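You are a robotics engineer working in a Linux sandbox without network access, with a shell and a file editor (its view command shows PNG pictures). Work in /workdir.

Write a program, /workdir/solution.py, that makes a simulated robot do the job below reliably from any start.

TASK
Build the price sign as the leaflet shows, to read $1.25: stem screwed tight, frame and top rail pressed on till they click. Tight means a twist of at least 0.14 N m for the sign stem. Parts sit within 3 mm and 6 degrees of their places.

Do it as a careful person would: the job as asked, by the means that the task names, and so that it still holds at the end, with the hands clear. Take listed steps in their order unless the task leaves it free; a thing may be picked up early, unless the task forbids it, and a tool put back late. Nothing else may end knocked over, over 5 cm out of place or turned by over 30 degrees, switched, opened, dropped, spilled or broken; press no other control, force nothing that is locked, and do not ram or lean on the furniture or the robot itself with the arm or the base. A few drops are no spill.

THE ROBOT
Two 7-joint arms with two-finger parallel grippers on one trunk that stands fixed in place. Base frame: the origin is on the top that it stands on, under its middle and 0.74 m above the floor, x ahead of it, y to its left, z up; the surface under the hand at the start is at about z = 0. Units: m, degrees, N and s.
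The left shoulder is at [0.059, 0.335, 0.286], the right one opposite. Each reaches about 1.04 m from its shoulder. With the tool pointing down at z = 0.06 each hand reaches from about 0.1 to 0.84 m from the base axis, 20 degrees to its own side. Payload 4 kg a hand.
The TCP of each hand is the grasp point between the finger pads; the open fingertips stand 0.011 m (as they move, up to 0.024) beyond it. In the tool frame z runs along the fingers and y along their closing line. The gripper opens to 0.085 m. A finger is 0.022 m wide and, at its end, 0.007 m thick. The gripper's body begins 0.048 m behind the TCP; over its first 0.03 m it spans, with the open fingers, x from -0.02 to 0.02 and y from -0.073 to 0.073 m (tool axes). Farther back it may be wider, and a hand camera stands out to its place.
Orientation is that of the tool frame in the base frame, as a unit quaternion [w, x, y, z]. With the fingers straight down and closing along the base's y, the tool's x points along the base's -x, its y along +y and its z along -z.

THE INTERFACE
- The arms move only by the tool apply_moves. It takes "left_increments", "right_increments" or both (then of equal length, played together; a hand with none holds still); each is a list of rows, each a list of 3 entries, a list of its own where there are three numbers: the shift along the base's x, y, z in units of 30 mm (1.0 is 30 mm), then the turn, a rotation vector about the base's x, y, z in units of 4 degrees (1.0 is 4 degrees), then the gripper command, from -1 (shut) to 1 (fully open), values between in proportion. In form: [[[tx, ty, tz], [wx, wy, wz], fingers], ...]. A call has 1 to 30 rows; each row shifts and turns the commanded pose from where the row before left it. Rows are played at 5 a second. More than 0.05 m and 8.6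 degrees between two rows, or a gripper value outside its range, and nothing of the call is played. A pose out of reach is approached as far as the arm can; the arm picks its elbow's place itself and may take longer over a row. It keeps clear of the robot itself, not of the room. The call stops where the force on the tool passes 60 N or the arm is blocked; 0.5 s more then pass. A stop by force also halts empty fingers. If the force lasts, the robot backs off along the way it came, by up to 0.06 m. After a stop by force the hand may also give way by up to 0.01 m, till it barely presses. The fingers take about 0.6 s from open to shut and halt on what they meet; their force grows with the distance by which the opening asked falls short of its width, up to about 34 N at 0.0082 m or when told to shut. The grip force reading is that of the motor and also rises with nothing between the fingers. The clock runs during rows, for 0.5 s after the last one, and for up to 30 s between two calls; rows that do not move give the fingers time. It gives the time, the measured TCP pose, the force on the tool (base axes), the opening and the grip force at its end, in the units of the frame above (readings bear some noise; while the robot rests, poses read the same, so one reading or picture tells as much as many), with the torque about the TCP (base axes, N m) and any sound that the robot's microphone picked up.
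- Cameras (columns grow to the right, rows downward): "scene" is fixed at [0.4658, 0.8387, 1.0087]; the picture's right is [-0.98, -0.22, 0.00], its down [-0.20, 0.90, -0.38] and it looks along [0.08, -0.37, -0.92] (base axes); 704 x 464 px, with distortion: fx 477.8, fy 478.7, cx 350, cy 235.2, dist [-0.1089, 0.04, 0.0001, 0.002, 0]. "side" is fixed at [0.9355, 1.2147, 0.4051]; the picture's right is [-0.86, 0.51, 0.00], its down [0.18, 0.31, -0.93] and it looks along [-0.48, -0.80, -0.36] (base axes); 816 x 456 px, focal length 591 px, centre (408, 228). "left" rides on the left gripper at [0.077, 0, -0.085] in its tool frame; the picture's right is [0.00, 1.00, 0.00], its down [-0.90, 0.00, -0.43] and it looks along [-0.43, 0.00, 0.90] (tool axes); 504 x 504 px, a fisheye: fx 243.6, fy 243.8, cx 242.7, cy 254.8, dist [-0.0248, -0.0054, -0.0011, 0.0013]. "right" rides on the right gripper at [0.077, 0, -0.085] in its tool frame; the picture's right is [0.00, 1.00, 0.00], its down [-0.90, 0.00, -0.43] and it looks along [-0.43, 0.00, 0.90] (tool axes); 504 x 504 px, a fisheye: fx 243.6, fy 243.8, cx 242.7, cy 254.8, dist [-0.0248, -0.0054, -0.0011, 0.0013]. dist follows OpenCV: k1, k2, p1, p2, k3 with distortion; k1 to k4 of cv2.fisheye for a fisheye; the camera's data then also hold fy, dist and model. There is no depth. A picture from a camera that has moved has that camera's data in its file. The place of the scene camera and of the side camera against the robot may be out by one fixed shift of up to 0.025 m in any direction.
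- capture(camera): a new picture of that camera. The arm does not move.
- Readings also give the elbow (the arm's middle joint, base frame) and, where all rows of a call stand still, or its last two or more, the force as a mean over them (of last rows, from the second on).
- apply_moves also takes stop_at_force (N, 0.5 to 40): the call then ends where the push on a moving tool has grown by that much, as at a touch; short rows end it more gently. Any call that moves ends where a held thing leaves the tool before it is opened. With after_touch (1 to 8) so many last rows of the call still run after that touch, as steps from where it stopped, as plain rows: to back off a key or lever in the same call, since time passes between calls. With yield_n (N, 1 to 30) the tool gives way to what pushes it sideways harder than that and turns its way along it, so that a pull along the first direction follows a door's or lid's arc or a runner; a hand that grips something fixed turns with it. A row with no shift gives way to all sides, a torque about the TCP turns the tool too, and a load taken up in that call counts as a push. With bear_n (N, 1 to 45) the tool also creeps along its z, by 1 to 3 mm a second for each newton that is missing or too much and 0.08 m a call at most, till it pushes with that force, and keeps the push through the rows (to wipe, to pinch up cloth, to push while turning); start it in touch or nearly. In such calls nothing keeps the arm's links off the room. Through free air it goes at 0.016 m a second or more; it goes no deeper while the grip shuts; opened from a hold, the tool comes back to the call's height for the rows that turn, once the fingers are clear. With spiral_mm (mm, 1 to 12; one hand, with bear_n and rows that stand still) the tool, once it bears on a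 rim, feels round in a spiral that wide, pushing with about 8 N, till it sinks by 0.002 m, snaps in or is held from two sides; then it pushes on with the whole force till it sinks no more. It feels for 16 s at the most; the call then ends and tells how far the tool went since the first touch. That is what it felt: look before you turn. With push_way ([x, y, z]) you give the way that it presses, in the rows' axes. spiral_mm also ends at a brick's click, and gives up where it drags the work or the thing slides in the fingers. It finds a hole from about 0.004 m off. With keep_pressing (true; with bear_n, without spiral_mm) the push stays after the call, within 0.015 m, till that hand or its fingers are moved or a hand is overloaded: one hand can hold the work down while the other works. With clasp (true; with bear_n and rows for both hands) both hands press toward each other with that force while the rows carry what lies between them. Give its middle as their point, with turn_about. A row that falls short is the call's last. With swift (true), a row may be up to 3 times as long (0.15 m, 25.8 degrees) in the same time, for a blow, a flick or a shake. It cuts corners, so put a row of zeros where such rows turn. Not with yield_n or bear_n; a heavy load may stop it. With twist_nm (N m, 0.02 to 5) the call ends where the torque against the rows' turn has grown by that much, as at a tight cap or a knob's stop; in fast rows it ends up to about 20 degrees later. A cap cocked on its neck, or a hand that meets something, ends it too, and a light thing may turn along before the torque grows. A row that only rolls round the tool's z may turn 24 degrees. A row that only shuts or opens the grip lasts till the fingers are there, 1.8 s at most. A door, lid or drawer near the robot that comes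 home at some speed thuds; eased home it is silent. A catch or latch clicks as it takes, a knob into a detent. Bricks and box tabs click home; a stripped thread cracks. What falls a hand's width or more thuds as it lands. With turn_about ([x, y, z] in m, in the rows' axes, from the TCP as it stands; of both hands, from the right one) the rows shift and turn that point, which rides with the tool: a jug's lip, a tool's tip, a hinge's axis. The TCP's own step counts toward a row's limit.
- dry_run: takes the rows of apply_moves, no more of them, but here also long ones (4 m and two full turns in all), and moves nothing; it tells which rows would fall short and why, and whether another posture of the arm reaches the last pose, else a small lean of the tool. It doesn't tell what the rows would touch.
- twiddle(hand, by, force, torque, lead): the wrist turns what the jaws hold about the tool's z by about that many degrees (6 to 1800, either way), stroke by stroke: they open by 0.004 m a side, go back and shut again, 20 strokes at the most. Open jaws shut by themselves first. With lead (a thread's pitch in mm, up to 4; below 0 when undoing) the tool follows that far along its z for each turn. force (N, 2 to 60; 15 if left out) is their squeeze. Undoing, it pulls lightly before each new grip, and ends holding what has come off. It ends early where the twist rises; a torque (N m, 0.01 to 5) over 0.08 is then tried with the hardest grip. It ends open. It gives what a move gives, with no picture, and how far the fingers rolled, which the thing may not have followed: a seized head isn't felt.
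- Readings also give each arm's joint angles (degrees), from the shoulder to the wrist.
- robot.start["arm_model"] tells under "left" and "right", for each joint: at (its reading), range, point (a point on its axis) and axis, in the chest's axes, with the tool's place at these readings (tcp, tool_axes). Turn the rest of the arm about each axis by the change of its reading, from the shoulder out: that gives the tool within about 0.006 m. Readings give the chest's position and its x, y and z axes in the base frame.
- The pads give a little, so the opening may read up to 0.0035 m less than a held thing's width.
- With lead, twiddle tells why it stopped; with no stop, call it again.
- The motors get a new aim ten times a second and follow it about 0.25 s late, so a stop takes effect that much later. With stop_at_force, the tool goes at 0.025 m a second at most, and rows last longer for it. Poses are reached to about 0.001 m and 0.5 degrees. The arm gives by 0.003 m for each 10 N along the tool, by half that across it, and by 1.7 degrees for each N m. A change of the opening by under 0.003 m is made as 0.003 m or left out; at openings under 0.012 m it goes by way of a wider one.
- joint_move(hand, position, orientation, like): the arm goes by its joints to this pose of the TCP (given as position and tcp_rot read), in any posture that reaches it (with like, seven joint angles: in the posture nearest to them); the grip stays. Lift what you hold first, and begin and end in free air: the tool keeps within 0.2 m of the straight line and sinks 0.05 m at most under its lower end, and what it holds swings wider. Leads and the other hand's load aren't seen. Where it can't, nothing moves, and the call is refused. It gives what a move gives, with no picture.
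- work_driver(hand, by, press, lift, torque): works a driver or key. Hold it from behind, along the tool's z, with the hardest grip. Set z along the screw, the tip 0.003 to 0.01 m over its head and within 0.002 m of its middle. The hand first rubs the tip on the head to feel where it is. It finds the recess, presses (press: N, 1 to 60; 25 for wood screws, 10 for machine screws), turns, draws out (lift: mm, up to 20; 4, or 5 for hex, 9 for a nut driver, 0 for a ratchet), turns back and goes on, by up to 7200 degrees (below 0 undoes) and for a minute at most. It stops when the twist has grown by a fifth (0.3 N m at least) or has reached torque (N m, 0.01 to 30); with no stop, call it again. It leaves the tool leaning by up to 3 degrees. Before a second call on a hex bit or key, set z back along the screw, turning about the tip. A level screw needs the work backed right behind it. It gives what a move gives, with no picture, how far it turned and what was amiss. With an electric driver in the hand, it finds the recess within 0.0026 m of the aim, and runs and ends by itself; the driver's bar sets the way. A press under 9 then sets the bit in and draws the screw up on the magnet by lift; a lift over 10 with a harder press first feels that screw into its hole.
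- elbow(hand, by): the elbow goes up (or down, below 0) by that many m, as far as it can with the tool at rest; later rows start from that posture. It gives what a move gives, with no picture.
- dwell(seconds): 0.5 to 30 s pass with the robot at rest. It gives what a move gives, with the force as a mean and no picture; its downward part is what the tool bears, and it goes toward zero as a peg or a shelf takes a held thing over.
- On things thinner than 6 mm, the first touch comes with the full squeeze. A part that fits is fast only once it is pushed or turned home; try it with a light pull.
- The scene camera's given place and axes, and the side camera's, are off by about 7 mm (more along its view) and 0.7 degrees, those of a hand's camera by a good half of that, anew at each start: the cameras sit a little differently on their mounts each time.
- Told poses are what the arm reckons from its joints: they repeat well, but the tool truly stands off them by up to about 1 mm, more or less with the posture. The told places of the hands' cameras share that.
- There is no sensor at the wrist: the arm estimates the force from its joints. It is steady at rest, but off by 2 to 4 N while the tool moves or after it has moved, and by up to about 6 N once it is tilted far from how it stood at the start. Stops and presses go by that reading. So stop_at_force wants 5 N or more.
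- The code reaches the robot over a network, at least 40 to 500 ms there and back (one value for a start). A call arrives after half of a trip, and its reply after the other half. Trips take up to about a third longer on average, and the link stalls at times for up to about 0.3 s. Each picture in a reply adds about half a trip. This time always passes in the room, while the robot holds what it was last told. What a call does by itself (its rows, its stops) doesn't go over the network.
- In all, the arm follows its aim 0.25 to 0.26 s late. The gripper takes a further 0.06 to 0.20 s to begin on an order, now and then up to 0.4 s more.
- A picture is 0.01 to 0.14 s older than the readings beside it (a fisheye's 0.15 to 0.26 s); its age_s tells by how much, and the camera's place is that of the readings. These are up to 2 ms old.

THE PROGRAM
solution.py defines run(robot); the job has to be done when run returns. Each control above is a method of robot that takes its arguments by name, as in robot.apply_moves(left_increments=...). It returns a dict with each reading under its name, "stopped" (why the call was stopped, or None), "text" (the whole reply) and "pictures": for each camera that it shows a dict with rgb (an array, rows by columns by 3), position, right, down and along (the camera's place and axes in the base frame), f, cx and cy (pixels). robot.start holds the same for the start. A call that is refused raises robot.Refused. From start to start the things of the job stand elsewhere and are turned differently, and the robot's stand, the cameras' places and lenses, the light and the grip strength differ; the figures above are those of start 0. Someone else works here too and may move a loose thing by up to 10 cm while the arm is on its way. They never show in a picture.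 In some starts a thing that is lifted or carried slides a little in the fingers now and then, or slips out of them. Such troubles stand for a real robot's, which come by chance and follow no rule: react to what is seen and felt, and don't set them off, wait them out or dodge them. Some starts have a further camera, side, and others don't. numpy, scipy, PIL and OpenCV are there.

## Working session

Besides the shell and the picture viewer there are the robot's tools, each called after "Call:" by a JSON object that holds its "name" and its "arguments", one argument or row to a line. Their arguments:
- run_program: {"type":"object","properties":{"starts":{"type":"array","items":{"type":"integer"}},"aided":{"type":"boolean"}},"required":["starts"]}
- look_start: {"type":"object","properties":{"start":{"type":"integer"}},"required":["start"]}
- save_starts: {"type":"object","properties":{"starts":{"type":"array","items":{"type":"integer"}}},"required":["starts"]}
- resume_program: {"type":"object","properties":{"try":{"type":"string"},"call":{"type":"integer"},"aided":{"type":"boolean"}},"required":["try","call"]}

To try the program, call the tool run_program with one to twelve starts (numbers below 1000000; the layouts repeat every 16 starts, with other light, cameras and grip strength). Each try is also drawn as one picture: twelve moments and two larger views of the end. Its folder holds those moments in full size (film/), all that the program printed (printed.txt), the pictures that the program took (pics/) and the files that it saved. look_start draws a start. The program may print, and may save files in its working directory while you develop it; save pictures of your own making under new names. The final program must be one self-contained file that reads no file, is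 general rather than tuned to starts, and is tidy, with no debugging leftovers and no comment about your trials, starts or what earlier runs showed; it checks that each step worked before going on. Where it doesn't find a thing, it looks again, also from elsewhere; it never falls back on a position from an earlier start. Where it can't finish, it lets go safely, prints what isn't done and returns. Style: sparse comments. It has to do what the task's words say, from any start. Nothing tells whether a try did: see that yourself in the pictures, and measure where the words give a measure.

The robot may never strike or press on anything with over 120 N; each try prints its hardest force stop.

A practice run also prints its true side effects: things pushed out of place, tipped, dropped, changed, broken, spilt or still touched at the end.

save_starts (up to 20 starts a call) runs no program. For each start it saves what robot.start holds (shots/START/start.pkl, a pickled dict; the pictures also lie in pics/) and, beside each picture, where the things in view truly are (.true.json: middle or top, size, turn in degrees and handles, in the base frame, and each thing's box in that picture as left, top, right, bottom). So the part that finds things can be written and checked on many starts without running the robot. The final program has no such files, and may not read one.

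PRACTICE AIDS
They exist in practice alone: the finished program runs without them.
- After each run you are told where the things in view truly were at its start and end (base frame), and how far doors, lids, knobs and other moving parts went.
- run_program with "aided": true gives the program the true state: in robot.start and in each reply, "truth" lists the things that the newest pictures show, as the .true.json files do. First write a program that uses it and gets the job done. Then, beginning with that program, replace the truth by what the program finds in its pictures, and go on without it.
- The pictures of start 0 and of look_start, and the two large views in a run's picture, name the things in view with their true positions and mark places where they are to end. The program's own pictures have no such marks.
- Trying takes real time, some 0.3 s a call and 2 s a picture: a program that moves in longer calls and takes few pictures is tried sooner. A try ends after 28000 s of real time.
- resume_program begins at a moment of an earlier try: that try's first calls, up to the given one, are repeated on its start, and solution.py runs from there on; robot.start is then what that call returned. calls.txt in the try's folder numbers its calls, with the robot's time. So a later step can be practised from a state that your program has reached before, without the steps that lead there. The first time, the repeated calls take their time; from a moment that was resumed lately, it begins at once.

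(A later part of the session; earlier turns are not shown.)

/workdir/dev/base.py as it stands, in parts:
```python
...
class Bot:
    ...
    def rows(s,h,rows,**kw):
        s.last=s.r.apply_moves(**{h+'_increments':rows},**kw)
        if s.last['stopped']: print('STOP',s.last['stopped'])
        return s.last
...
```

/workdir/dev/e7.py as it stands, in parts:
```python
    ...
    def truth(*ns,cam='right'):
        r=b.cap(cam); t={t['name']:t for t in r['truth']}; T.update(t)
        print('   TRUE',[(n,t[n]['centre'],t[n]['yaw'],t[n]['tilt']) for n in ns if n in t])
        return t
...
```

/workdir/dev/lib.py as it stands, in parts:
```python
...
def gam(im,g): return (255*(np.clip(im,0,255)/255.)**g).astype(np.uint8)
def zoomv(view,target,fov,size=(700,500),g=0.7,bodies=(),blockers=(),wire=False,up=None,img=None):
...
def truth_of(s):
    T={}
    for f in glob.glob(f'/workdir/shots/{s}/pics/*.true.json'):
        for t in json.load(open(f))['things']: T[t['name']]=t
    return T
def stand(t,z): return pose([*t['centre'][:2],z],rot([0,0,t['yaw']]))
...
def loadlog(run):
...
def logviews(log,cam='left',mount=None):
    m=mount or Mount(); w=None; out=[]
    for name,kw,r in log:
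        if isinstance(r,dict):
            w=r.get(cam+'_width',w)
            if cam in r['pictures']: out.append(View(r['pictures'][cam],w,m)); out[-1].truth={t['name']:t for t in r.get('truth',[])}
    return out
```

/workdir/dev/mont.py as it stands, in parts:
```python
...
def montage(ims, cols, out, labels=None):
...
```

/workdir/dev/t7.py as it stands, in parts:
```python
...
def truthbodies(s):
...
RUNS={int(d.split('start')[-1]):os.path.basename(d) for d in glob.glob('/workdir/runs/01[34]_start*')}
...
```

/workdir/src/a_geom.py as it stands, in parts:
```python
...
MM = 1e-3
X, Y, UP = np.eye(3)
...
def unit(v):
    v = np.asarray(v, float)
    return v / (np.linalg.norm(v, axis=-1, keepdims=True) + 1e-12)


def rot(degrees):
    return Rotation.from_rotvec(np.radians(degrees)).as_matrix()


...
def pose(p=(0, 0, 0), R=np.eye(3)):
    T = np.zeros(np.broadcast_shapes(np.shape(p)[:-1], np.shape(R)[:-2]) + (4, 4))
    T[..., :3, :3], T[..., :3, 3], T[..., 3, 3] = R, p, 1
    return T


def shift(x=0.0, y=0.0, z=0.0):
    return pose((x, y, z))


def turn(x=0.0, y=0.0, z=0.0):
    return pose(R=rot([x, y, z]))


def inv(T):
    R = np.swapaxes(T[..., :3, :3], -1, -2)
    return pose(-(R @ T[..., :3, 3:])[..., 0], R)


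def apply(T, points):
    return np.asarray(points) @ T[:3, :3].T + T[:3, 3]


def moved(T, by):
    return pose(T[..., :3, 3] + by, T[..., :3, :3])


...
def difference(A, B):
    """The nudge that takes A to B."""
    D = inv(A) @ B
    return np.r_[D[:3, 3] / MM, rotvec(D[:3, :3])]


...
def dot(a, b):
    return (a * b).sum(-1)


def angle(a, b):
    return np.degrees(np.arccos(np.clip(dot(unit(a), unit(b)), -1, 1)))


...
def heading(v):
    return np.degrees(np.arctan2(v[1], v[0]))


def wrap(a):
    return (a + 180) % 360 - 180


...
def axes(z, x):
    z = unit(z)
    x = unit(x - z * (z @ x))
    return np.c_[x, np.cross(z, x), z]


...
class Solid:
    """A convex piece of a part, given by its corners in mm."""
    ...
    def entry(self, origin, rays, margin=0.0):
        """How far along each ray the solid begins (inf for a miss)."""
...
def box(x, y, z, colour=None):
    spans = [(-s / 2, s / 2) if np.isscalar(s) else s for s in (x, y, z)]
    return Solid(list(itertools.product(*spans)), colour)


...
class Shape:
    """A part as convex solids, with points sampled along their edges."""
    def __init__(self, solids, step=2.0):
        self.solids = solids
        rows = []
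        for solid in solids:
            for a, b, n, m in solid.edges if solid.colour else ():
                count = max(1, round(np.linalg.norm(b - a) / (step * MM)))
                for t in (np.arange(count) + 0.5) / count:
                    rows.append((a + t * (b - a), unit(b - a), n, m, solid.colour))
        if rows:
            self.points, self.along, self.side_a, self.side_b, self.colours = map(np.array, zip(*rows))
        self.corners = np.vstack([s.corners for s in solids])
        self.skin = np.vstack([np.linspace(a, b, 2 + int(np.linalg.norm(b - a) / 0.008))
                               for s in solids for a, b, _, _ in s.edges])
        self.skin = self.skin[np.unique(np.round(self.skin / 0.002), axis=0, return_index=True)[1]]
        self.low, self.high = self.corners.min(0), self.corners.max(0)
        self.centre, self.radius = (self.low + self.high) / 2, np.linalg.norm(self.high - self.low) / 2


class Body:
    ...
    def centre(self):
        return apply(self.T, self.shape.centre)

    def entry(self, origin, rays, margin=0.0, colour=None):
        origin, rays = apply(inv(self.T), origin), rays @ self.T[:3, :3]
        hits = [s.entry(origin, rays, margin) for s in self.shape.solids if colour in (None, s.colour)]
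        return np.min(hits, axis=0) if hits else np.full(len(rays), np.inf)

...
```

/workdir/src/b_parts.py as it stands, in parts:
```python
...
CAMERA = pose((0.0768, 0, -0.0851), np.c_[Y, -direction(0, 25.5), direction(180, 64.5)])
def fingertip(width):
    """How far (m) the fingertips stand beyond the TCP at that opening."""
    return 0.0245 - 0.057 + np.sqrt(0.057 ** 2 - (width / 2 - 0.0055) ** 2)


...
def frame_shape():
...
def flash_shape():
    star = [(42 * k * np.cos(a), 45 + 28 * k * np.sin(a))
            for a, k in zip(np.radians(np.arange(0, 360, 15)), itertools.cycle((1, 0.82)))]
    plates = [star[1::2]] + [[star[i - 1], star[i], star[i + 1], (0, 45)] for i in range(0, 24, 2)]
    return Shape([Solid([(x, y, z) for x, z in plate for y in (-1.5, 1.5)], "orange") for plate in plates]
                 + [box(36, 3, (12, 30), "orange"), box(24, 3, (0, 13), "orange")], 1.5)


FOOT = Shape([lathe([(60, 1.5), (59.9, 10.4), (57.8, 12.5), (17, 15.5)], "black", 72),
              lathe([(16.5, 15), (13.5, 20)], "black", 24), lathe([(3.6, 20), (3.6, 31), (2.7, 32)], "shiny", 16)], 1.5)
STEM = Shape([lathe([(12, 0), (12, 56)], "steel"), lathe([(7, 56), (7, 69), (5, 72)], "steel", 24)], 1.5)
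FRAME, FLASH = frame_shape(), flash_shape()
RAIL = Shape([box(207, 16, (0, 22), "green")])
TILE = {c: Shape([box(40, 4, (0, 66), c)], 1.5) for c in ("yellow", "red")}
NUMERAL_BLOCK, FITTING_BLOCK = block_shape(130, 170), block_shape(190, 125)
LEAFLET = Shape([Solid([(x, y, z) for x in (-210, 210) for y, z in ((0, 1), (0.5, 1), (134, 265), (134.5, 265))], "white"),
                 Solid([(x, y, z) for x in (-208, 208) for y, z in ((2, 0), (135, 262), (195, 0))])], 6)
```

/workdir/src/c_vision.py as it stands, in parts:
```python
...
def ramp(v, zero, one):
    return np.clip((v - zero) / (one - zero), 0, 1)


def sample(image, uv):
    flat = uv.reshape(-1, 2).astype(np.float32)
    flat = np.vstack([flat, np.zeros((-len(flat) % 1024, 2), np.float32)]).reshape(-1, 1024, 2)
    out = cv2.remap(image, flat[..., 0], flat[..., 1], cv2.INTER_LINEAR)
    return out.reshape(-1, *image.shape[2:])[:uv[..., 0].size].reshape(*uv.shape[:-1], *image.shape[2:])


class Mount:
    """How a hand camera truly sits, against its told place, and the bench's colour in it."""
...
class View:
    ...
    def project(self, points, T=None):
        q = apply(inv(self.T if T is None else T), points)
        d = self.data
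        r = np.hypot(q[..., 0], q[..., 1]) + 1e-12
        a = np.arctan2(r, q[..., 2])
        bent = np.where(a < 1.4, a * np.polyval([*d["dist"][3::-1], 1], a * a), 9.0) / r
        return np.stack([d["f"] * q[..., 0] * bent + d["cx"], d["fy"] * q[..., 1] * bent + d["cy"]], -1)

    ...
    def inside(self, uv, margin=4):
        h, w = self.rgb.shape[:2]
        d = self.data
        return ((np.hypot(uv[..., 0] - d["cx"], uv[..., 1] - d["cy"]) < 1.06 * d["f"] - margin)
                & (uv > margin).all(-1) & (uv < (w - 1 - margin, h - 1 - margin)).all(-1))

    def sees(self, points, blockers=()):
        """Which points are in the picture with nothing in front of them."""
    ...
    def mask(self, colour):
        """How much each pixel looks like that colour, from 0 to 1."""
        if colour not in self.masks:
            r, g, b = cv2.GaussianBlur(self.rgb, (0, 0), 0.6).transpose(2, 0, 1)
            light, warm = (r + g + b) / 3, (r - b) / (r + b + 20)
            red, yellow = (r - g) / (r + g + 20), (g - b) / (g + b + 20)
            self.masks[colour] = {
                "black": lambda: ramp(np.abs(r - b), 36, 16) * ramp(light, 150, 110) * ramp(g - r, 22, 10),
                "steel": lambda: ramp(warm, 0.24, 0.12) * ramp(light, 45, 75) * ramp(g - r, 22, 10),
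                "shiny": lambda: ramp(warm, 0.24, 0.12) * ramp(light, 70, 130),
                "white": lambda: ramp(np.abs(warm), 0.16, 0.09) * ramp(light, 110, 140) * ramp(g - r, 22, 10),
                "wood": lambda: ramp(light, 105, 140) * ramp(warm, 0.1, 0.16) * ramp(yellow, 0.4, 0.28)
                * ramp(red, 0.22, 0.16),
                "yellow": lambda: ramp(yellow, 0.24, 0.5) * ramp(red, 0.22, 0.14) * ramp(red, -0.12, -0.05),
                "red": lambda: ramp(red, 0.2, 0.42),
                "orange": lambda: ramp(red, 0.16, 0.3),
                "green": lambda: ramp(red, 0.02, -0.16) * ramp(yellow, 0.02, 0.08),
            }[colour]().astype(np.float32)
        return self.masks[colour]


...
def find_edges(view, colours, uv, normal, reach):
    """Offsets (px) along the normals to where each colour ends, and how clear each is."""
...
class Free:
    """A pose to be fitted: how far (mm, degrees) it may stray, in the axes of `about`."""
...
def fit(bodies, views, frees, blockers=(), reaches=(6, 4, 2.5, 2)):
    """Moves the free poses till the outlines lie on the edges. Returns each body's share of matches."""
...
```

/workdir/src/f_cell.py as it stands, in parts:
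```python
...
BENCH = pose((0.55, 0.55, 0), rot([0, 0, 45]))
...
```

```bash
cd /workdir; cat > src/d_search.py <<'EOF'


# ---------------------------------------------------------------- finding parts

def place_camera_by_fingers(views):
    """Shifts a camera's mount till the inner edges of the open pads lie where the pictures show them."""
    t = np.linspace(0, 1, 10)[:, None]
    edges = [((-8, y, 10.8) + t * (17, 0, 0), X, UP) for y in (-42.6, 42.6)]
    edges += [((-10.4, y, 8) + t * (0, 0, -30), UP, -X) for y in (-42.6, 42.6)]
    points, along, out = (np.vstack([np.broadcast_to(e[k], (10, 3)) for e in edges]) for k in range(3))
    mount = views[0].mount

    def pixels(at):
        return views[0].project(at * MM, CAMERA @ mount.T)

    shifts = np.array(list(itertools.product(np.arange(-11, 12), repeat=3)))
    inner, outer = pixels(points + shifts[:, None] - 2 * out), pixels(points + shifts[:, None] + 2 * out)
    best = shifts[sum(sample(v.mask("black"), inner) - sample(v.mask("black"), outer) for v in views).sum(1).argmax()]
    for reach in (5, 3, 2, 2):
        uv = pixels(points + best)
        normal = unit(pixels(points + best + along) - uv)[:, ::-1] * (1, -1)
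        normal *= np.sign(dot(pixels(points + best + out) - uv, normal))[:, None]
        J = np.tile(np.array([dot(pixels(points + best + d) - uv, normal) for d in np.eye(3)]).T, (len(views), 1))
        offset, clear = np.hstack([find_edges(v, np.array(["black"] * len(uv)), uv, normal, reach) for v in views])
        weight = clear / (1 + (2 * offset / reach) ** 2) ** 2
        best = best + np.linalg.solve(J.T @ (J * weight[:, None]) + 0.02 * np.eye(3), J.T @ (weight * offset))
    mount.T = inv(CAMERA) @ shift(*-best * MM) @ CAMERA @ mount.T


class Cloud:
    """How much the views agree that each cell of a box holds a colour."""

    def __init__(self, views, colour, blockers, frame, low, high, step):
        self.origin, self.step = frame @ shift(*low), step
        size = np.ceil((np.subtract(high, low)) / step).astype(int) + 1
        self.cells = apply(self.origin, np.indices(size).reshape(3, -1).T * step).astype(np.float32)
        total, count = np.zeros((2, len(self.cells)), np.float32)
        for view in views:
            eye, (h, w) = view.T[:3, 3], view.rgb.shape[:2]
            grid = np.indices((h // 3, w // 3))[::-1].reshape(2, -1).T * 3.0
            rays = view.rays(grid)
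            depth = np.where(view.inside(grid) & np.isinf(view.gripper.entry(eye, rays, 2 * MM)), 9.0, 0.0)
            for body in blockers:
                hit = body.entry(eye, rays)
                depth = np.minimum(depth, hit + 1.5 * step)
                if colour in body.shape.colours or body.shape is LEAFLET:
                    depth[body.entry(eye, rays, 2 * MM) < np.inf] = 0
            uv = view.project(self.cells)
            depth = cv2.erode(depth.reshape(h // 3, w // 3).astype(np.float32), np.ones((2, 2)))
            seen = sample(depth, np.round(uv / 3)) > np.linalg.norm(self.cells - eye, axis=1)
            total += seen * sample(view.mask(colour), uv)
            count += seen
        self.values = np.pad(((total / np.maximum(count + 0.3, 2)) ** 2).reshape(size), 1)

    def at(self, poses, points):
        T = (inv(self.origin) @ poses).astype(np.float32)
        index = (T[:, :3, :3] @ points.T.astype(np.float32) + T[:, :3, 3:]) / self.step + 1.5
        return self.values[tuple(np.clip(index[:, k].astype(int), 0, n - 1) for k, n in enumerate(self.values.shape))]


@functools.lru_cache(None)
def probes(shape, step):
    """Points in the coloured bulk of a shape, and in the air round it."""
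    rng = np.random.default_rng(0)
    solids = [s for s in shape.solids if s.colour == shape.colour]
    faces = np.vstack([rng.dirichlet(np.full(len(s.corners), 2 / len(s.corners)), int(2 + 2e5 * s.radius ** 2)) @ s.corners
                       for s in solids])
    air = rng.uniform(shape.low - 4 * step, shape.high + 4 * step, (20000, 3))
    distance = np.min([s.distance(air) for s in shape.solids], axis=0)
    return rng.permutation(faces)[:70], air[(distance > 1.5 * step) & (distance < 3 * step)][:110]


def search(shape, cloud, attitudes, tumbled=False, count=3):
    """The likeliest poses of a shape in a cloud, from these attitudes and heights or tumbled any way."""
    rng = np.random.default_rng(0)
    inner, outer = probes(shape, cloud.step)
    values = cloud.values[1:-1, 1:-1, 1:-1].ravel().astype(float) ** 3
    if values.max() < 0.02:
        return []

    def score(poses):
        sunk = np.maximum(0, -(poses[:, 2, :3] @ inner.T + poses[:, 2, 3:]).min(1))
        return cloud.at(poses, inner).mean(1) - cloud.at(poses, outer).mean(1) - 30 * sunk

    n = 24000
    T = turn(z=0) @ pose(R=rot(rng.uniform(0, 360, (n, 1)) * UP)) @ np.array(attitudes)[rng.integers(len(attitudes), size=n)]
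    spread = np.array([1, 1, tumbled, tumbled, tumbled, 1], float)
    if tumbled:
        T = pose(R=Rotation.random(n, random_state=0).as_matrix())
    anchors = (T[:, :3, :3] @ inner[rng.integers(len(inner), size=n), :, None])[..., 0] + T[:, :3, 3]
    T = moved(T, (cloud.cells[rng.choice(len(values), n, p=values / values.sum())] - anchors) * spread[:3])
    for keep, reach in ((150, 3), (80, 2), (50, 1.5), (40, 1), (30, 0.7), (30, 0.5), (count, 0)):
        scores, best = score(T), []
        centres = T[:, :3, :3] @ shape.centre + T[:, :3, 3]
        while len(best) < keep and scores.max() > 0.05:
            k = scores.argmax()
            best.append(T[k])
            near = np.flatnonzero(np.linalg.norm(centres - centres[k], axis=1) < (2 if reach else 3) * cloud.step)
            scores[near[(T[near, :3, :3] * T[k, :3, :3]).sum((1, 2)) > (2.9 if reach else 2.7)]] = 0
        if not reach or not best:
            return best
        d = rng.normal(size=(len(best), 40, 6)) * spread * reach * cloud.step * np.repeat([1, 57 / shape.radius], 3)
        d[:, 0] = 0
        T, d = np.repeat(best, 40, axis=0), d.reshape(-1, 6)
        centres = T[:, :3, :3] @ shape.centre + T[:, :3, 3]
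        T = pose(centres + d[:, :3], rot(d[:, 3:])) @ pose(-centres) @ T
EOF
python - <<'EOF'
p='/workdir/src/a_geom.py'; s=open(p).read()
s=s.replace('''        if rows:
            self.points, self.along, self.side_a, self.side_b, self.colours = map(np.array, zip(*rows))
''','''        self.points, self.along, self.side_a, self.side_b, self.colours = map(np.array, zip(*rows) if rows else [()] * 5)
        self.colour = solids[0].colour
''')
open(p,'w').write(s)
p='/workdir/src/d_search.py'; s=open(p).read()
s=s.replace("turn(z=0) @ pose(R=rot(rng","pose(R=rot(rng").replace("if colour in body.shape.colours or","if colour == body.shape.colour or")
open(p,'w').write(s)
EOF
cat > dev/t9.py <<'EOF'
from t7 import *
LOW,HIGH=np.array([-.42,-.30,0]),np.array([.40,.13,0])
for s,r in sorted(RUNS.items()):
    m=Mount(); V=logviews(loadlog(r),mount=m)[:6]; t0=time.time(); place_camera_by_fingers(V); B={b.name:b for b in truthbodies(s)}; TT=truth_of(s)
    print(s,'mount',m.T[:3,3]*1000,'%.1f'%(time.time()-t0)); known=[]
    for name,shape,att,top,step in (('leaflet',LEAFLET,[np.eye(4)],.27,.012),('sign foot',FOOT,[np.eye(4)],.03,.004),('sign frame',FRAME,[shift(z=.005)],.12,.004),
        ('numeral block',NUMERAL_BLOCK,[np.eye(4)],.03,.004),('fitting block',FITTING_BLOCK,[np.eye(4)],.03,.004),('sale flash',FLASH,[shift(z=.007)],.09,.004),
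        ('top rail',RAIL,[np.eye(4),shift(z=.008)@turn(x=90)],.035,.004),('sign stem',STEM,[shift(z=.012)@turn(x=90),np.eye(4)],.08,.004)):
        t0=time.time(); c=Cloud(V,shape.colour,known,BENCH,LOW-(0,.15*(name=='leaflet'),0),HIGH+UP*top,step); t1=time.time()
        C=search(shape,c,att); t2=time.time(); res=[]
        for T in C:
            b=Body(name,shape,T); sh=fit([b],V,[Free(b,[6,6,0,0,0,4])],known,(8,5,3,2))[name]; res.append((sh,b))
        tc=np.array(TT[name]['centre']) if name in TT else np.zeros(3)
        print('  %-14s'%name,' | '.join('%.2f d%.0f y%.0f'%(sh,1000*np.linalg.norm((b.centre-tc)[:2]),wrap(heading(b.T[:3,2 if 'stem' in name else 0])-TT.get(name,{'yaw':0})['yaw'])) for sh,b in res),'  t %.1f %.1f %.1f'%(t1-t0,t2-t1,time.time()-t2))
        if res: known.append(max(res,key=lambda x:x[0])[1])
    if len(sys.argv)>1 and s>=int(sys.argv[1]): break
EOF
cd dev; python t9.py 3
```

```text
0 mount [-3.28 -2.57  6.21] 0.2
  leaflet        0.08 d1069 y1 | 0.06 d951 y15 | 0.03 d1070 y-136   t 0.1 0.4 0.2
  sign foot      0.94 d2 y-54 | 0.94 d2 y-21 | 0.94 d2 y-90   t 0.2 0.3 0.3
  sign frame     0.13 d77 y166 | 0.14 d60 y155 | 0.18 d121 y-29   t 0.5 0.3 0.4
  numeral block  0.09 d423 y-43 | 0.08 d411 y-42 | 0.07 d388 y152   t 0.2 0.4 0.2
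  fitting block  0.41 d550 y134 | 0.09 d569 y-95 | 0.07 d498 y79   t 0.2 0.3 0.2
  sale flash     0.33 d492 y-6 | 0.32 d493 y174 | 0.31 d494 y174   t 0.4 0.4 0.4
  top rail       0.53 d1 y180 | 0.44 d1 y-0 | 0.44 d0 y-0   t 0.2 0.4 0.2
  sign stem      0.38 d2 y-1 | 0.36 d3 y172 | 0.39 d1 y3   t 0.4 0.3 0.2
1 mount [ 0.63 -0.97 -3.95] 0.2
  leaflet        0.08 d956 y11 | 0.09 d1037 y17 | 0.06 d999 y11   t 0.1 0.3 0.1
  sign foot      0.96 d3 y-107 | 0.96 d3 y-150 | 0.96 d3 y-36   t 0.2 0.4 0.3
  sign frame     0.54 d3 y-180 | 0.54 d3 y-180 | 0.54 d3 y-180   t 0.5 0.3 0.5
  numeral block  0.62 d428 y-92 | 0.62 d428 y-92 | 0.63 d428 y-92   t 0.2 0.4 0.2
  fitting block  0.43 d540 y-53 | 0.43 d540 y126 | 0.06 d492 y73   t 0.2 0.3 0.2
  sale flash     0.34 d517 y3 | 0.35 d521 y-176 | 0.33 d524 y-179   t 0.4 0.3 0.3
  top rail       0.70 d0 y-1 | 0.70 d1 y179 | 0.53 d1 y179   t 0.2 0.4 0.2
  sign stem      0.29 d2 y-3 | 0.30 d4 y178 | 0.34 d3 y1   t 0.4 0.3 0.2
2 mount [ 3.46 -4.87  2.76] 0.1
  leaflet        0.08 d1044 y16 | 0.06 d1003 y17 | 0.10 d964 y44   t 0.1 0.3 0.1
  sign foot      0.82 d0 y-31 | 0.82 d0 y-77 | 0.82 d0 y7   t 0.2 0.4 0.3
  sign frame     0.48 d1 y180 | 0.48 d1 y180 | 0.48 d2 y180   t 0.4 0.3 0.5
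  numeral block  0.11 d395 y-30 | 0.04 d362 y154 | 0.09 d402 y-25   t 0.2 0.3 0.2
  fitting block  0.43 d390 y85 | 0.11 d370 y36 | 0.08 d368 y65   t 0.2 0.4 0.2
  sale flash     0.33 d462 y-7 | 0.28 d477 y168 | 0.34 d462 y171   t 0.4 0.3 0.3
  top rail       0.76 d2 y179 | 0.66 d1 y-1 | 0.58 d36 y179   t 0.2 0.3 0.2
  sign stem      0.37 d1 y-1 | 0.32 d2 y177 | 0.33 d5 y178   t 0.4 0.4 0.2
3 mount [ 2.84 -1.53  2.84] 0.1
  leaflet        0.07 d1012 y13 | 0.05 d884 y4 | 0.08 d984 y8   t 0.1 0.3 0.1
  sign foot      0.79 d3 y92 | 0.79 d3 y134 | 0.80 d3 y21   t 0.2 0.3 0.4
  sign frame     0.52 d1 y180 | 0.52 d1 y180 | 0.52 d2 y180   t 0.5 0.4 0.5
  numeral block  0.49 d418 y-119 | 0.14 d423 y-95 | 0.49 d419 y-119   t 0.2 0.3 0.2
  fitting block  0.31 d524 y-41 | 0.35 d532 y139 | 0.11 d551 y-90   t 0.2 0.3 0.2
  sale flash     0.33 d516 y-153 | 0.33 d510 y27 | 0.32 d516 y28   t 0.4 0.4 0.4
  top rail       0.54 d3 y180 | 0.54 d3 y-0 | 0.58 d2 y179   t 0.3 0.4 0.2
  sign stem      0.52 d0 y-1 | 0.45 d2 y176 | 0.25 d116 y53   t 0.4 0.3 0.2
```

```bash
cd /workdir/dev; cat > t10.py <<'EOF'
from t7 import *
ims=[]
for s in (1,5):
    m=Mount(); V=logviews(loadlog(RUNS[s]),mount=m); place_camera_by_fingers(V)
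    t=[v.truth['leaflet'] for v in V if 'leaflet' in v.truth][0]; print(t)
    b=Body('leaflet',LEAFLET,stand(t,0)@shift(y=-t['size'][1]/2)); T0=b.T
    print(fit([b],V,[Free(b,[6,6,0,0,0,4])],[],(8,5,3,2)),difference(T0,b.T))
    v=V[5]
    ims.append(zoomv(v,b.centre-UP*0.05,85,(420,420),bodies=[b],g=1))
    for c in('white','wood'): ims.append(zoomv(v,b.centre-UP*0.05,85,(420,420),g=1,img=np.dstack([v.mask(c)*255]*3)))
montage(ims,3,'m.png')
EOF
python t10.py
```

```text
{'name': 'leaflet', 'centre': [0.741, 0.265, 0.133], 'size': [0.42, 0.193, 0.265], 'yaw': -134.0, 'tilt': 0, 'foot_top_z': [0.0, 0.265]}
{'leaflet': np.float64(0.6206206206206206)} [ 1.52 -0.11  0.    0.    0.    0.  ]
{'name': 'leaflet', 'centre': [0.763, 0.284, 0.133], 'size': [0.42, 0.193, 0.265], 'yaw': -135.0, 'tilt': 0, 'foot_top_z': [0.0, 0.265]}
{'leaflet': np.float64(0.32801595214356927)} [2.77 1.25 0.   0.   0.   0.28]
```

View /workdir/dev/m.png

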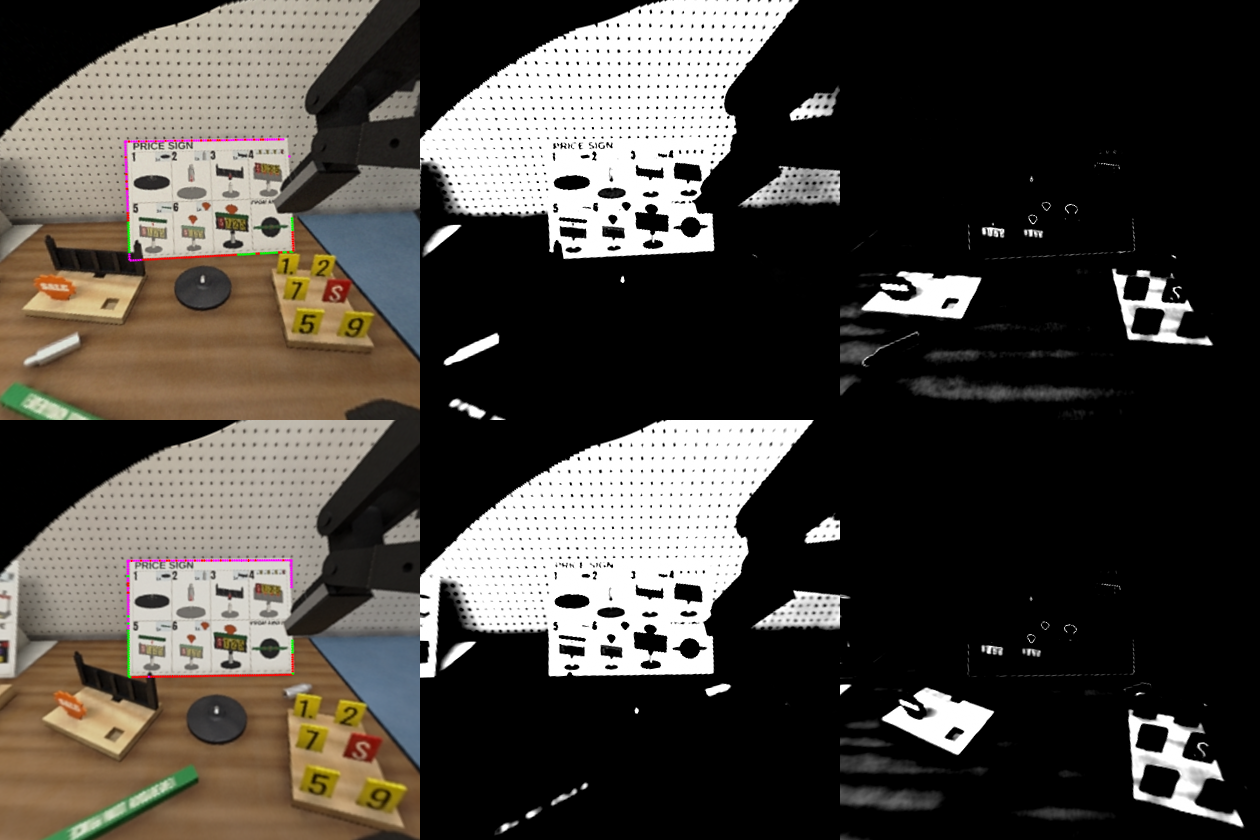

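```bash
cd /workdir/dev; cat > t11.py <<'EOF'
from t7 import *
M=pickle.load(open('mounts.pkl','rb')); acc={}; rails=[]
for s,r in sorted(RUNS.items()):
    m=Mount(); m.T=M[s]; V=logviews(loadlog(r),mount=m); B=truthbodies(s); v=V[-1]
    for b in B:
        if 'tile' in b.name:
            fit([b],[v],[Free(b,[2,2,1,1,0,2])],B,(4,3,2))
            xs,zs=np.meshgrid(np.arange(-20,20.01,.5),np.arange(66,-.01,-.5))
            acc.setdefault(b.name,[]).append(sample(v.rgb,v.project(apply(b.T,np.stack([xs,0*xs-2,zs],-1)*MM))))
        if 'rail' in b.name and s!=8:
            fit([b],V,[Free(b,[2,2,0,0,0,2])],B,(4,3,2))
            v2=min(V[1:6],key=lambda v:np.linalg.norm(v.T[:3,3]-b.centre)+(not v.sees(apply(b.T,RAIL.corners)).all()))
            xs,zs=np.meshgrid(np.arange(-105,105.01,.5),np.arange(24,-2.01,-.5))
            rails.append(sample(v2.rgb,v2.project(apply(b.T,np.stack([xs,0*xs+8,zs],-1)*MM)))[:,::-1])
pickle.dump((acc,rails),open('faces.pkl','wb'))
top=np.hstack([cv2.resize(np.mean(a,0),None,fx=2,fy=2) for a in acc.values()])
R=np.vstack([np.hstack(rails[i:i+2]) for i in range(0,8,2)])
montage([gam(top,1)[...,::-1],gam(R,1)[...,::-1]],1,'m.png'); print(list(acc))
EOF
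python t11.py
```

```text
['dollar tile', 'numeral one tile', 'numeral two tile', 'numeral five tile', 'numeral nine tile', 'numeral seven tile']
```

View /workdir/dev/m.png

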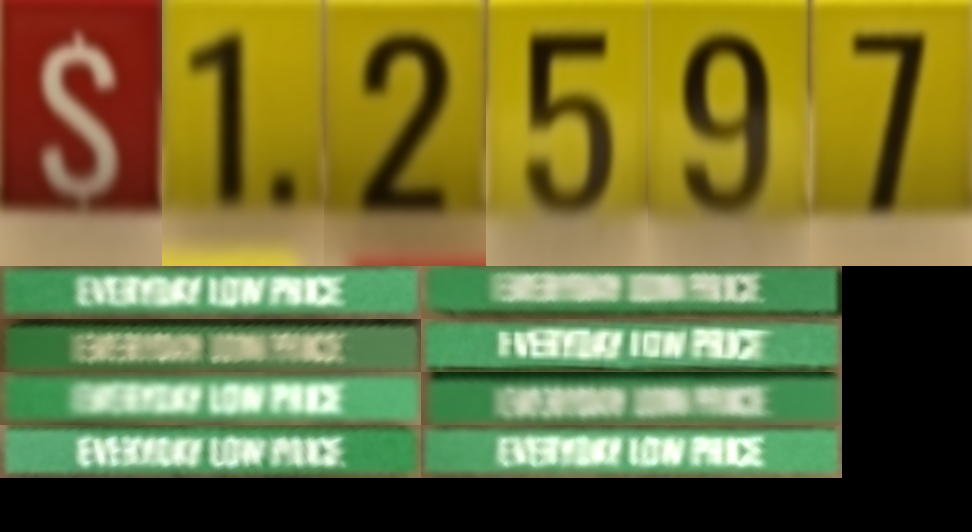

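```bash
cd /workdir/dev; cat > t12.py <<'EOF'
from t7 import *
M=pickle.load(open('mounts.pkl','rb')); ims=[]
def side(v,b): return (apply(inv(b.T),v.T[:3,3])/np.linalg.norm(v.T[:3,3]-b.centre))[1]
for s,n,fov in ((8,'top rail',34),(5,'sale flash',16),(7,'sale flash',16)):
    m=Mount(); m.T=M[s]; V=logviews(loadlog(RUNS[s]),mount=m); b=[b for b in truthbodies(s) if b.name==n][0]
    V=[v for v in V if v.sees(b.centre[None])[0]]; V.sort(key=lambda v:side(v,b)); print([round(side(v,b),2) for v in V])
    for v in (V[0],V[-1]): ims.append(zoomv(v,b.centre,fov,(400,260),g=0.9,up=UP))
montage(ims[::2]+ims[1::2],3,'m.png')
acc,rails=pickle.load(open('faces.pkl','rb')); rows=['']*16
for n in ('dollar tile','numeral one tile','numeral two tile','numeral five tile','numeral seven tile','numeral nine tile'):
    g=cv2.GaussianBlur(np.mean(acc[n],0)[...,1],(0,0),1.0); g=g[12:103:6,10:71:5]; bg=np.median(g[:,[0,-1]],axis=1,keepdims=True)
    ink=(g-bg)/(170-bg) if 'dollar' in n else (bg-g)/(bg-30)
    for i in range(16): rows[i]+=''.join('#' if x>.55 else '+' if x>.25 else '.' for x in ink[i])+' '
print('\n'.join(rows))
P=[]
for r in rails:
    p=r[14:40,:,0].mean(0); p=(p-p[20:50].mean()); p/=p[100:320].mean(); k=np.flatnonzero(p[40:-40]>.4)+40; c=(k[0]+k[-1])/2; P.append(np.interp(np.arange(-140,141)+c,np.arange(len(p)),p)); print(c,k[-1]-k[0],end=';')
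p=np.mean(P,0); q=cv2.blur(p[None],(4,1))[0][::4]; print(''.join(str(int(np.clip(x*6,0,9))) for x in q), len(q))
EOF
python t12.py
```

```text
[np.float64(-0.48), np.float64(-0.3), np.float64(-0.19), np.float64(0.18), np.float64(0.21)]
[np.float64(-0.48), np.float64(-0.37), np.float64(-0.19), np.float64(-0.0), np.float64(0.06), np.float64(0.32)]
[np.float64(-0.71), np.float64(-0.67), np.float64(-0.49), np.float64(-0.44), np.float64(-0.07), np.float64(-0.03)]
............. ............. ............. ............. ............. ............. 
......+...... ....++....... ....++##+.... ...#######+.. ...######+... ....++#+..... 
....####+.... ..+###+...... ...#######... ...#######+.. ...#######... ...######.... 
...######+... .+####+...... ..+##+..##+.. ...##+....... .......##+... ..+##..+##... 
..+##..+##... ....##+...... ..+##...###.. ...##........ .......##+... ..##+...##... 
..+##...#+... ....##+...... ..+#+...###.. ...##........ .......##.... ..##....##+.. 
...##+....... ....##+...... ........##+.. ...##++++.... ......+##.... ..##....##+.. 
...+###...... ....##+...... .......+##... ...#######... ......###.... ..##+...##+.. 
.....###+.... ....##+...... ......+##+... ...##+..##+.. ......##+.... ..+##+++##+.. 
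......+##.... ....##+...... ......###.... ........+##.. ......##..... ...+###+##+.. 
.......+##... ....##+...... .....###..... .........##.. .....+##..... ........##+.. 
..+#+...##... ....##+...... ....+##+..... .........##.. .....+##..... ........##+.. 
...##...##... ....##+...... ...+##+...... ..+#+...+##.. .....##+..... ..+#....##... 
...+##+##+... ....##+..+#+. ..+###....... ..+##...+#+.. .....##...... ..##+..+##... 
....++#++.... ....##+..+##. ..########+.. ...###++##... ....+##...... ..+##++##+... 
............. ....++...+++. ..########+.. ....+####+... ....+##...... ...+####+.... 
209.0 266;204.5 267;208.5 273;209.5 265;207.5 271;209.5 271;208.0 264;208.5 265;206.0 270;01344446666655566656656666666666642245566666677654345556666577655665310 71
```

View /workdir/dev/m.png

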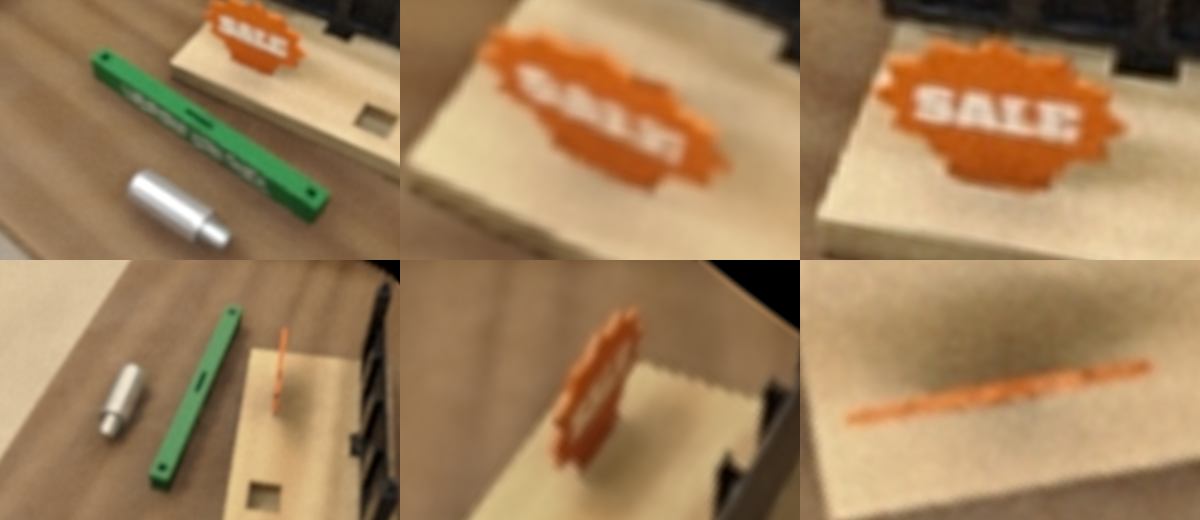

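```bash
cd /workdir; python - <<'EOF'
p='/workdir/src/b_parts.py'; s=open(p).read()
s=s.replace('''TILE = {c: Shape([box(40, 4, (0, 66), c)], 1.5) for c in ("yellow", "red")}
''','''TILE = Shape([box(40, 4, (0, 66), "tile")], 1.5)
''')
s=s.replace('''Solid([(x, y, z) for x in (-208, 208) for y, z in ((2, 0), (135, 262), (195, 0))])], 6)
''','''Solid([(x, y, z) for x in (-208, 208) for y, z in ((2, 0), (135, 262), (195, 0))])], 6)
LEAFLET_FOOTPRINT = Shape([box(420, (0, 80), (0, 8), "white")], 50)

BLOCK_SLOTS = [shift(x * MM, y * MM, 5 * MM) for y in (70, 0, -70) for x in (-36, 36)]
FRAME_IN_BLOCK, FLASH_IN_BLOCK = shift(0, 40 * MM, 5 * MM), shift(-40 * MM, -35 * MM, 7 * MM)
STEM_ON_STUD, STEM_HOME, FRAME_HOME = shift(z=25 * MM), shift(z=20 * MM), shift(z=75.3 * MM)
TILE_HOMES = [shift((k - 1.5) * 45.5 * MM, 0, 28 * MM) for k in range(4)]
RAIL_HOME, FLASH_HOME = shift(z=98 * MM), shift(z=10 * MM)
PRICE = ("$", "1.", "2", "5")

GLYPHS = dict(zip(("$", "1.", "2", "5", "7", "9"), np.array([[[".+#".index(c) for c in word] for word in row.split()] for row in """
    ............. ............. ............. ............. ............. .............
    ......+...... ....++....... ....++##+.... ...#######+.. ...######+... ....++#+.....
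    ....####+.... ..+###+...... ...#######... ...#######+.. ...#######... ...######....
    ...######+... .+####+...... ..+##+..##+.. ...##+....... .......##+... ..+##..+##...
    ..+##..+##... ....##+...... ..+##...###.. ...##........ .......##+... ..##+...##...
    ..+##...#+... ....##+...... ..+#+...###.. ...##........ .......##.... ..##....##+..
    ...##+....... ....##+...... ........##+.. ...##++++.... ......+##.... ..##....##+..
    ...+###...... ....##+...... .......+##... ...#######... ......###.... ..##+...##+..
    .....###+.... ....##+...... ......+##+... ...##+..##+.. ......##+.... ..+##+++##+..
    ......+##.... ....##+...... ......###.... ........+##.. ......##..... ...+###+##+..
    .......+##... ....##+...... .....###..... .........##.. .....+##..... ........##+..
    ..+#+...##... ....##+...... ....+##+..... .........##.. .....+##..... ........##+..
    ...##...##... ....##+...... ...+##+...... ..+#+...+##.. .....##+..... ..+#....##...
    ...+##+##+... ....##+..+#+. ..+###....... ..+##...+#+.. .....##...... ..##+..+##...
    ....++#++.... ....##+..+##. ..########+.. ...###++##... ....+##...... ..+##++##+...
    ............. ....++...+++. ..########+.. ....+####+... ....+##...... ...+####+....
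    """.strip().splitlines()]).transpose(1, 0, 2)))
RAIL_LETTERING = np.array([int(c) for c in "666666666666666666666631466666666666663146666666666"])


class Grip:
    """A pose of the tool in a part's axes, with the width (m) that it holds and the opening to come with."""

    def __init__(self, T, width, opening):
        self.T, self.width, self.opening = T, width, opening


def grips(width, opening, closing, way, deepest, tilts=(0,)):
    """Grips that come along `way`, or tilted from it about the closing line, with the pads reaching `deepest`."""
    found = []
    for tilt, side in itertools.product(tilts, (1, -1)):
        along = rot(closing * tilt) @ way
        tip = (deepest - way * 11 * abs(np.sin(np.radians(tilt)))) * MM
        R = axes(along, side * np.cross(closing, along))
        found.append(Grip(pose(tip - along * fingertip(width * MM), R), width * MM, opening * MM))
    return found


def either(make):
    return make(1) + make(-1)


def flip(shape, axis):
    return pose(shape.centre) @ pose(R=rot(180 * axis)) @ pose(-shape.centre)


class Kind:
    """A part's shape with the turns that leave it alike to the eye, its ways of lying, and its grips."""

    def __init__(self, shape, flips=(), tips=(), holds=()):
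        self.shape, self.grips = shape, holds
        self.flips = [np.eye(4)] + [flip(shape, axis) for axis in flips]
        self.rests = [moved(T, -UP * apply(T, shape.corners)[:, 2].min()) for T in [turn(x=a) for a in tips]]


STEM_KIND = Kind(STEM, [X], (-90, 0), grips(24, 45, X, Y, (0, 10.5, 26), (-35, -45)) + [
    Grip(turn(z=a) @ g.T, g.width, g.opening) for a in range(0, 180, 30) for g in grips(24, 45, X, -UP, (0, 0, 28))])
FRAME_KIND = Kind(FRAME, [UP], (93.3, -93.3), grips(11.5, 32, Y, -UP, (0, 0, 41), (0, 12, -12, 24, -24))
                  + either(lambda s: grips(24, 45, X, s * Y, (0, s * 10, 7)))
                  + either(lambda s: either(lambda t: grips(54, 72, UP, s * Y, (t * 45.5, s * 5, 47), (0, 20, -20))))
                  + either(lambda s: grips(11.5, 36, Y, s * X, (s * -76, 0, 55), (0, 25, -25))))
TILE_KIND = Kind(TILE, [X, Y, UP], (90,), grips(4, 20, Y, -UP, (0, 0, 48), (0, 15, -15, 30, -30))
                 + grips(4, 26, Y, UP, (0, 0, 22), (0, 25, -25, 45, -45))
                 + either(lambda s: grips(4, 26, Y, s * X, (0, 0, 13), (0, s * -25)))
                 + either(lambda s: [g for z in (33, 13, 53) for g in grips(40, 50, X, s * Y, (0, s * 1.7, z), (0, 15, -15))])
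                 + either(lambda s: grips(66, 76, UP, s * Y, (0, s * 1.7, 33), (0, 15, -15))))
FLASH_KIND = Kind(FLASH, [UP], (90,), grips(3, 20, Y, -UP, (0, 0, 45), (0, 12, -12, 24, -24, 36, -36))
                  + either(lambda s: grips(3, 26, Y, s * X, (s * -18, 0, 42), (0, 25, -25)))
                  + either(lambda s: grips(24, 34, X, s * Y, (0, s * 1.2, -1.5), (0, s * 20)))
                  + either(lambda s: grips(73, 84, UP, s * Y, (0, s * 1.2, 36.5), (0, 20, -20))))
RAIL_KIND = Kind(RAIL, [Y], (90, 0), grips(16, 36, Y, -UP, (0, 0, 4), (0, 15, -15, 30, -30))
                 + either(lambda s: grips(22, 40, UP, s * Y, (0, s * -2.7, 11)))
                 + either(lambda s: grips(22, 40, UP, s * Y, (0, s * 6, 11), (25, -25)))
                 + grips(16, 36, Y, UP, (0, 0, 18), (0, 25, -25))
                 + either(lambda s: grips(16, 40, Y, s * X, (s * -80, 0, 11), (0, 25, -25))))


class Thing(Body):
    """A thing on the bench, and what is known of it."""

    def __init__(self, name, kind, seat=None, place=np.eye(4)):
        super().__init__(name, kind.shape, place)
        self.kind, self.seat = kind, seat
        self.lost, self.askew, self.upright_known = True, False, False

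    @property
    def root(self):
        return self.seat.root if self.seat else self
''')
s=s.replace('FRAME, FLASH = frame_shape(), flash_shape()','FRAME, FLASH = frame_shape(), flash_shape()')
open(p,'w').write(s)
p='/workdir/src/c_vision.py'; s=open(p).read()
s=s.replace('''                "yellow": lambda: ramp(yellow, 0.24, 0.5) * ramp(red, 0.22, 0.14) * ramp(red, -0.12, -0.05),
                "red": lambda: ramp(red, 0.2, 0.42),
                "orange": lambda: ramp(red, 0.16, 0.3),
''','''                "tile": lambda: np.maximum(ramp(yellow, 0.24, 0.5) * ramp(red, 0.22, 0.14) * ramp(red, -0.12, -0.05),
                                           ramp(red, 0.25, 0.48)),
                "orange": lambda: ramp(red, 0.16, 0.3) * ramp(red, 0.58, 0.48),
''')
open(p,'w').write(s)
p='/workdir/src/d_search.py'; s=open(p).read()
s=s.replace('''        return self.values[tuple(np.clip(index[:, k].astype(int), 0, n - 1) for k, n in enumerate(self.values.shape))]
''','''        return self.values[tuple(np.clip(index[:, k].astype(int), 0, n - 1) for k, n in enumerate(self.values.shape))]

    def score(self, shape, poses):
        inner, outer = probes(shape, self.step)
        sunk = np.maximum(0, -(poses[:, 2, :3] @ inner.T + poses[:, 2, 3:]).min(1) - MM)
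        return self.at(poses, inner).mean(1) - self.at(poses, outer).mean(1) - 30 * sunk
''')
s=s.replace('''    inner, outer = probes(shape, cloud.step)
    values''','''    inner = probes(shape, cloud.step)[0]
    values''')
s=s.replace('''
    def score(poses):
        sunk = np.maximum(0, -(poses[:, 2, :3] @ inner.T + poses[:, 2, 3:]).min(1))
        return cloud.at(poses, inner).mean(1) - cloud.at(poses, outer).mean(1) - 30 * sunk

''','')
s=s.replace("scores, best = score(T), []","scores, best = cloud.score(shape, T), []")
s=s.replace('''(2 if reach else 3) * cloud.step)
            scores[near[(T[near, :3, :3] * T[k, :3, :3]).sum((1, 2)) > (2.9 if reach else 2.7)]] = 0''','''(2 if reach else 4) * cloud.step)
            alike = np.abs((T[near, :3, :3] * T[k, :3, :3]).sum(1)).min(1) > (0.97 if reach else 0.9)
            scores[near[alike]] = 0''')
s+='''

def likeness(view, T, xs, y, zs, pattern, smear, channel):
    """How well the picture of a part's front face agrees with a pattern of ink, from -1 to 1."""
    points = np.stack(np.broadcast_arrays(xs[None], y, zs[:, None]), -1).reshape(-1, 3)
    if angle(view.T[:3, 3] - apply(T, points.mean(0) * MM), -T[:3, 1]) > 72:
        return 0.0
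    seen = view.sees(apply(T, points * MM))
    if seen.mean() < 0.6:
        return 0.0
    slips = np.array([(a, 0, b) for a in (-1, 0, 1) for b in (-1, 0, 1)]) * 1.2
    ink = sample(view.rgb[..., channel], view.project(apply(T, (points[seen] + slips[:, None, None] + smear[:, None]) * MM))).mean(1)
    return max(np.corrcoef(a, pattern.ravel()[seen])[0, 1] for a in ink)


def read_tile(view, T):
    """How well each glyph matches a tile at that pose."""
    smear = np.array([(a, 0, b) for a in (-0.7, 0.7) for b in (-0.7, 0.7)])
    return {name: likeness(view, T, np.arange(-15, 16, 2.5), -2, np.arange(60, 14, -3), ink if name == "$" else -ink, smear, 1)
            for name, ink in GLYPHS.items()}


def read_rail(view, T):
    """How well the gaps between the words match a rail that stands right way up at that pose."""
    smear = np.array([(a, 0, b) for a in (-0.7, 0.7) for b in range(-5, 6)])
    xs = 2.0 * (np.arange(len(RAIL_LETTERING)) - len(RAIL_LETTERING) // 2)
    return max(likeness(view, T @ side, xs, -8, np.array([11]), RAIL_LETTERING, smear, 0) for side in (turn(), turn(z=180)))
'''
open(p,'w').write(s)
EOF
cd dev; python - <<'EOF'
import pickle,numpy as np,cv2
acc,rails=pickle.load(open('faces.pkl','rb'))
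P=[]
for r in rails:
    p=r[14:40,:,0].mean(0); p=(p-p[20:50].mean()); p/=p[100:320].mean(); k=np.flatnonzero(p[40:-40]>.4)+40; c=(k[0]+k[-1])/2; P.append(np.interp(np.arange(-140,141)+c,np.arange(len(p)),p))
p=np.mean(P,0); print([(x/2,round(p[x+140],2)) for x in list(range(-8,12,2))+list(range(50,72,2))])
EOF
```

```text
[(-4.0, np.float64(0.64)), (-3.0, np.float64(0.46)), (-2.0, np.float64(0.34)), (-1.0, np.float64(0.36)), (0.0, np.float64(0.52)), (1.0, np.float64(0.72)), (2.0, np.float64(0.86)), (3.0, np.float64(0.9)), (4.0, np.float64(0.88)), (5.0, np.float64(0.85)), (25.0, np.float64(1.06)), (26.0, np.float64(0.94)), (27.0, np.float64(0.8)), (28.0, np.float64(0.67)), (29.0, np.float64(0.6)), (30.0, np.float64(0.62)), (31.0, np.float64(0.7)), (32.0, np.float64(0.82)), (33.0, np.float64(0.92)), (34.0, np.float64(0.98)), (35.0, np.float64(0.99))]
```

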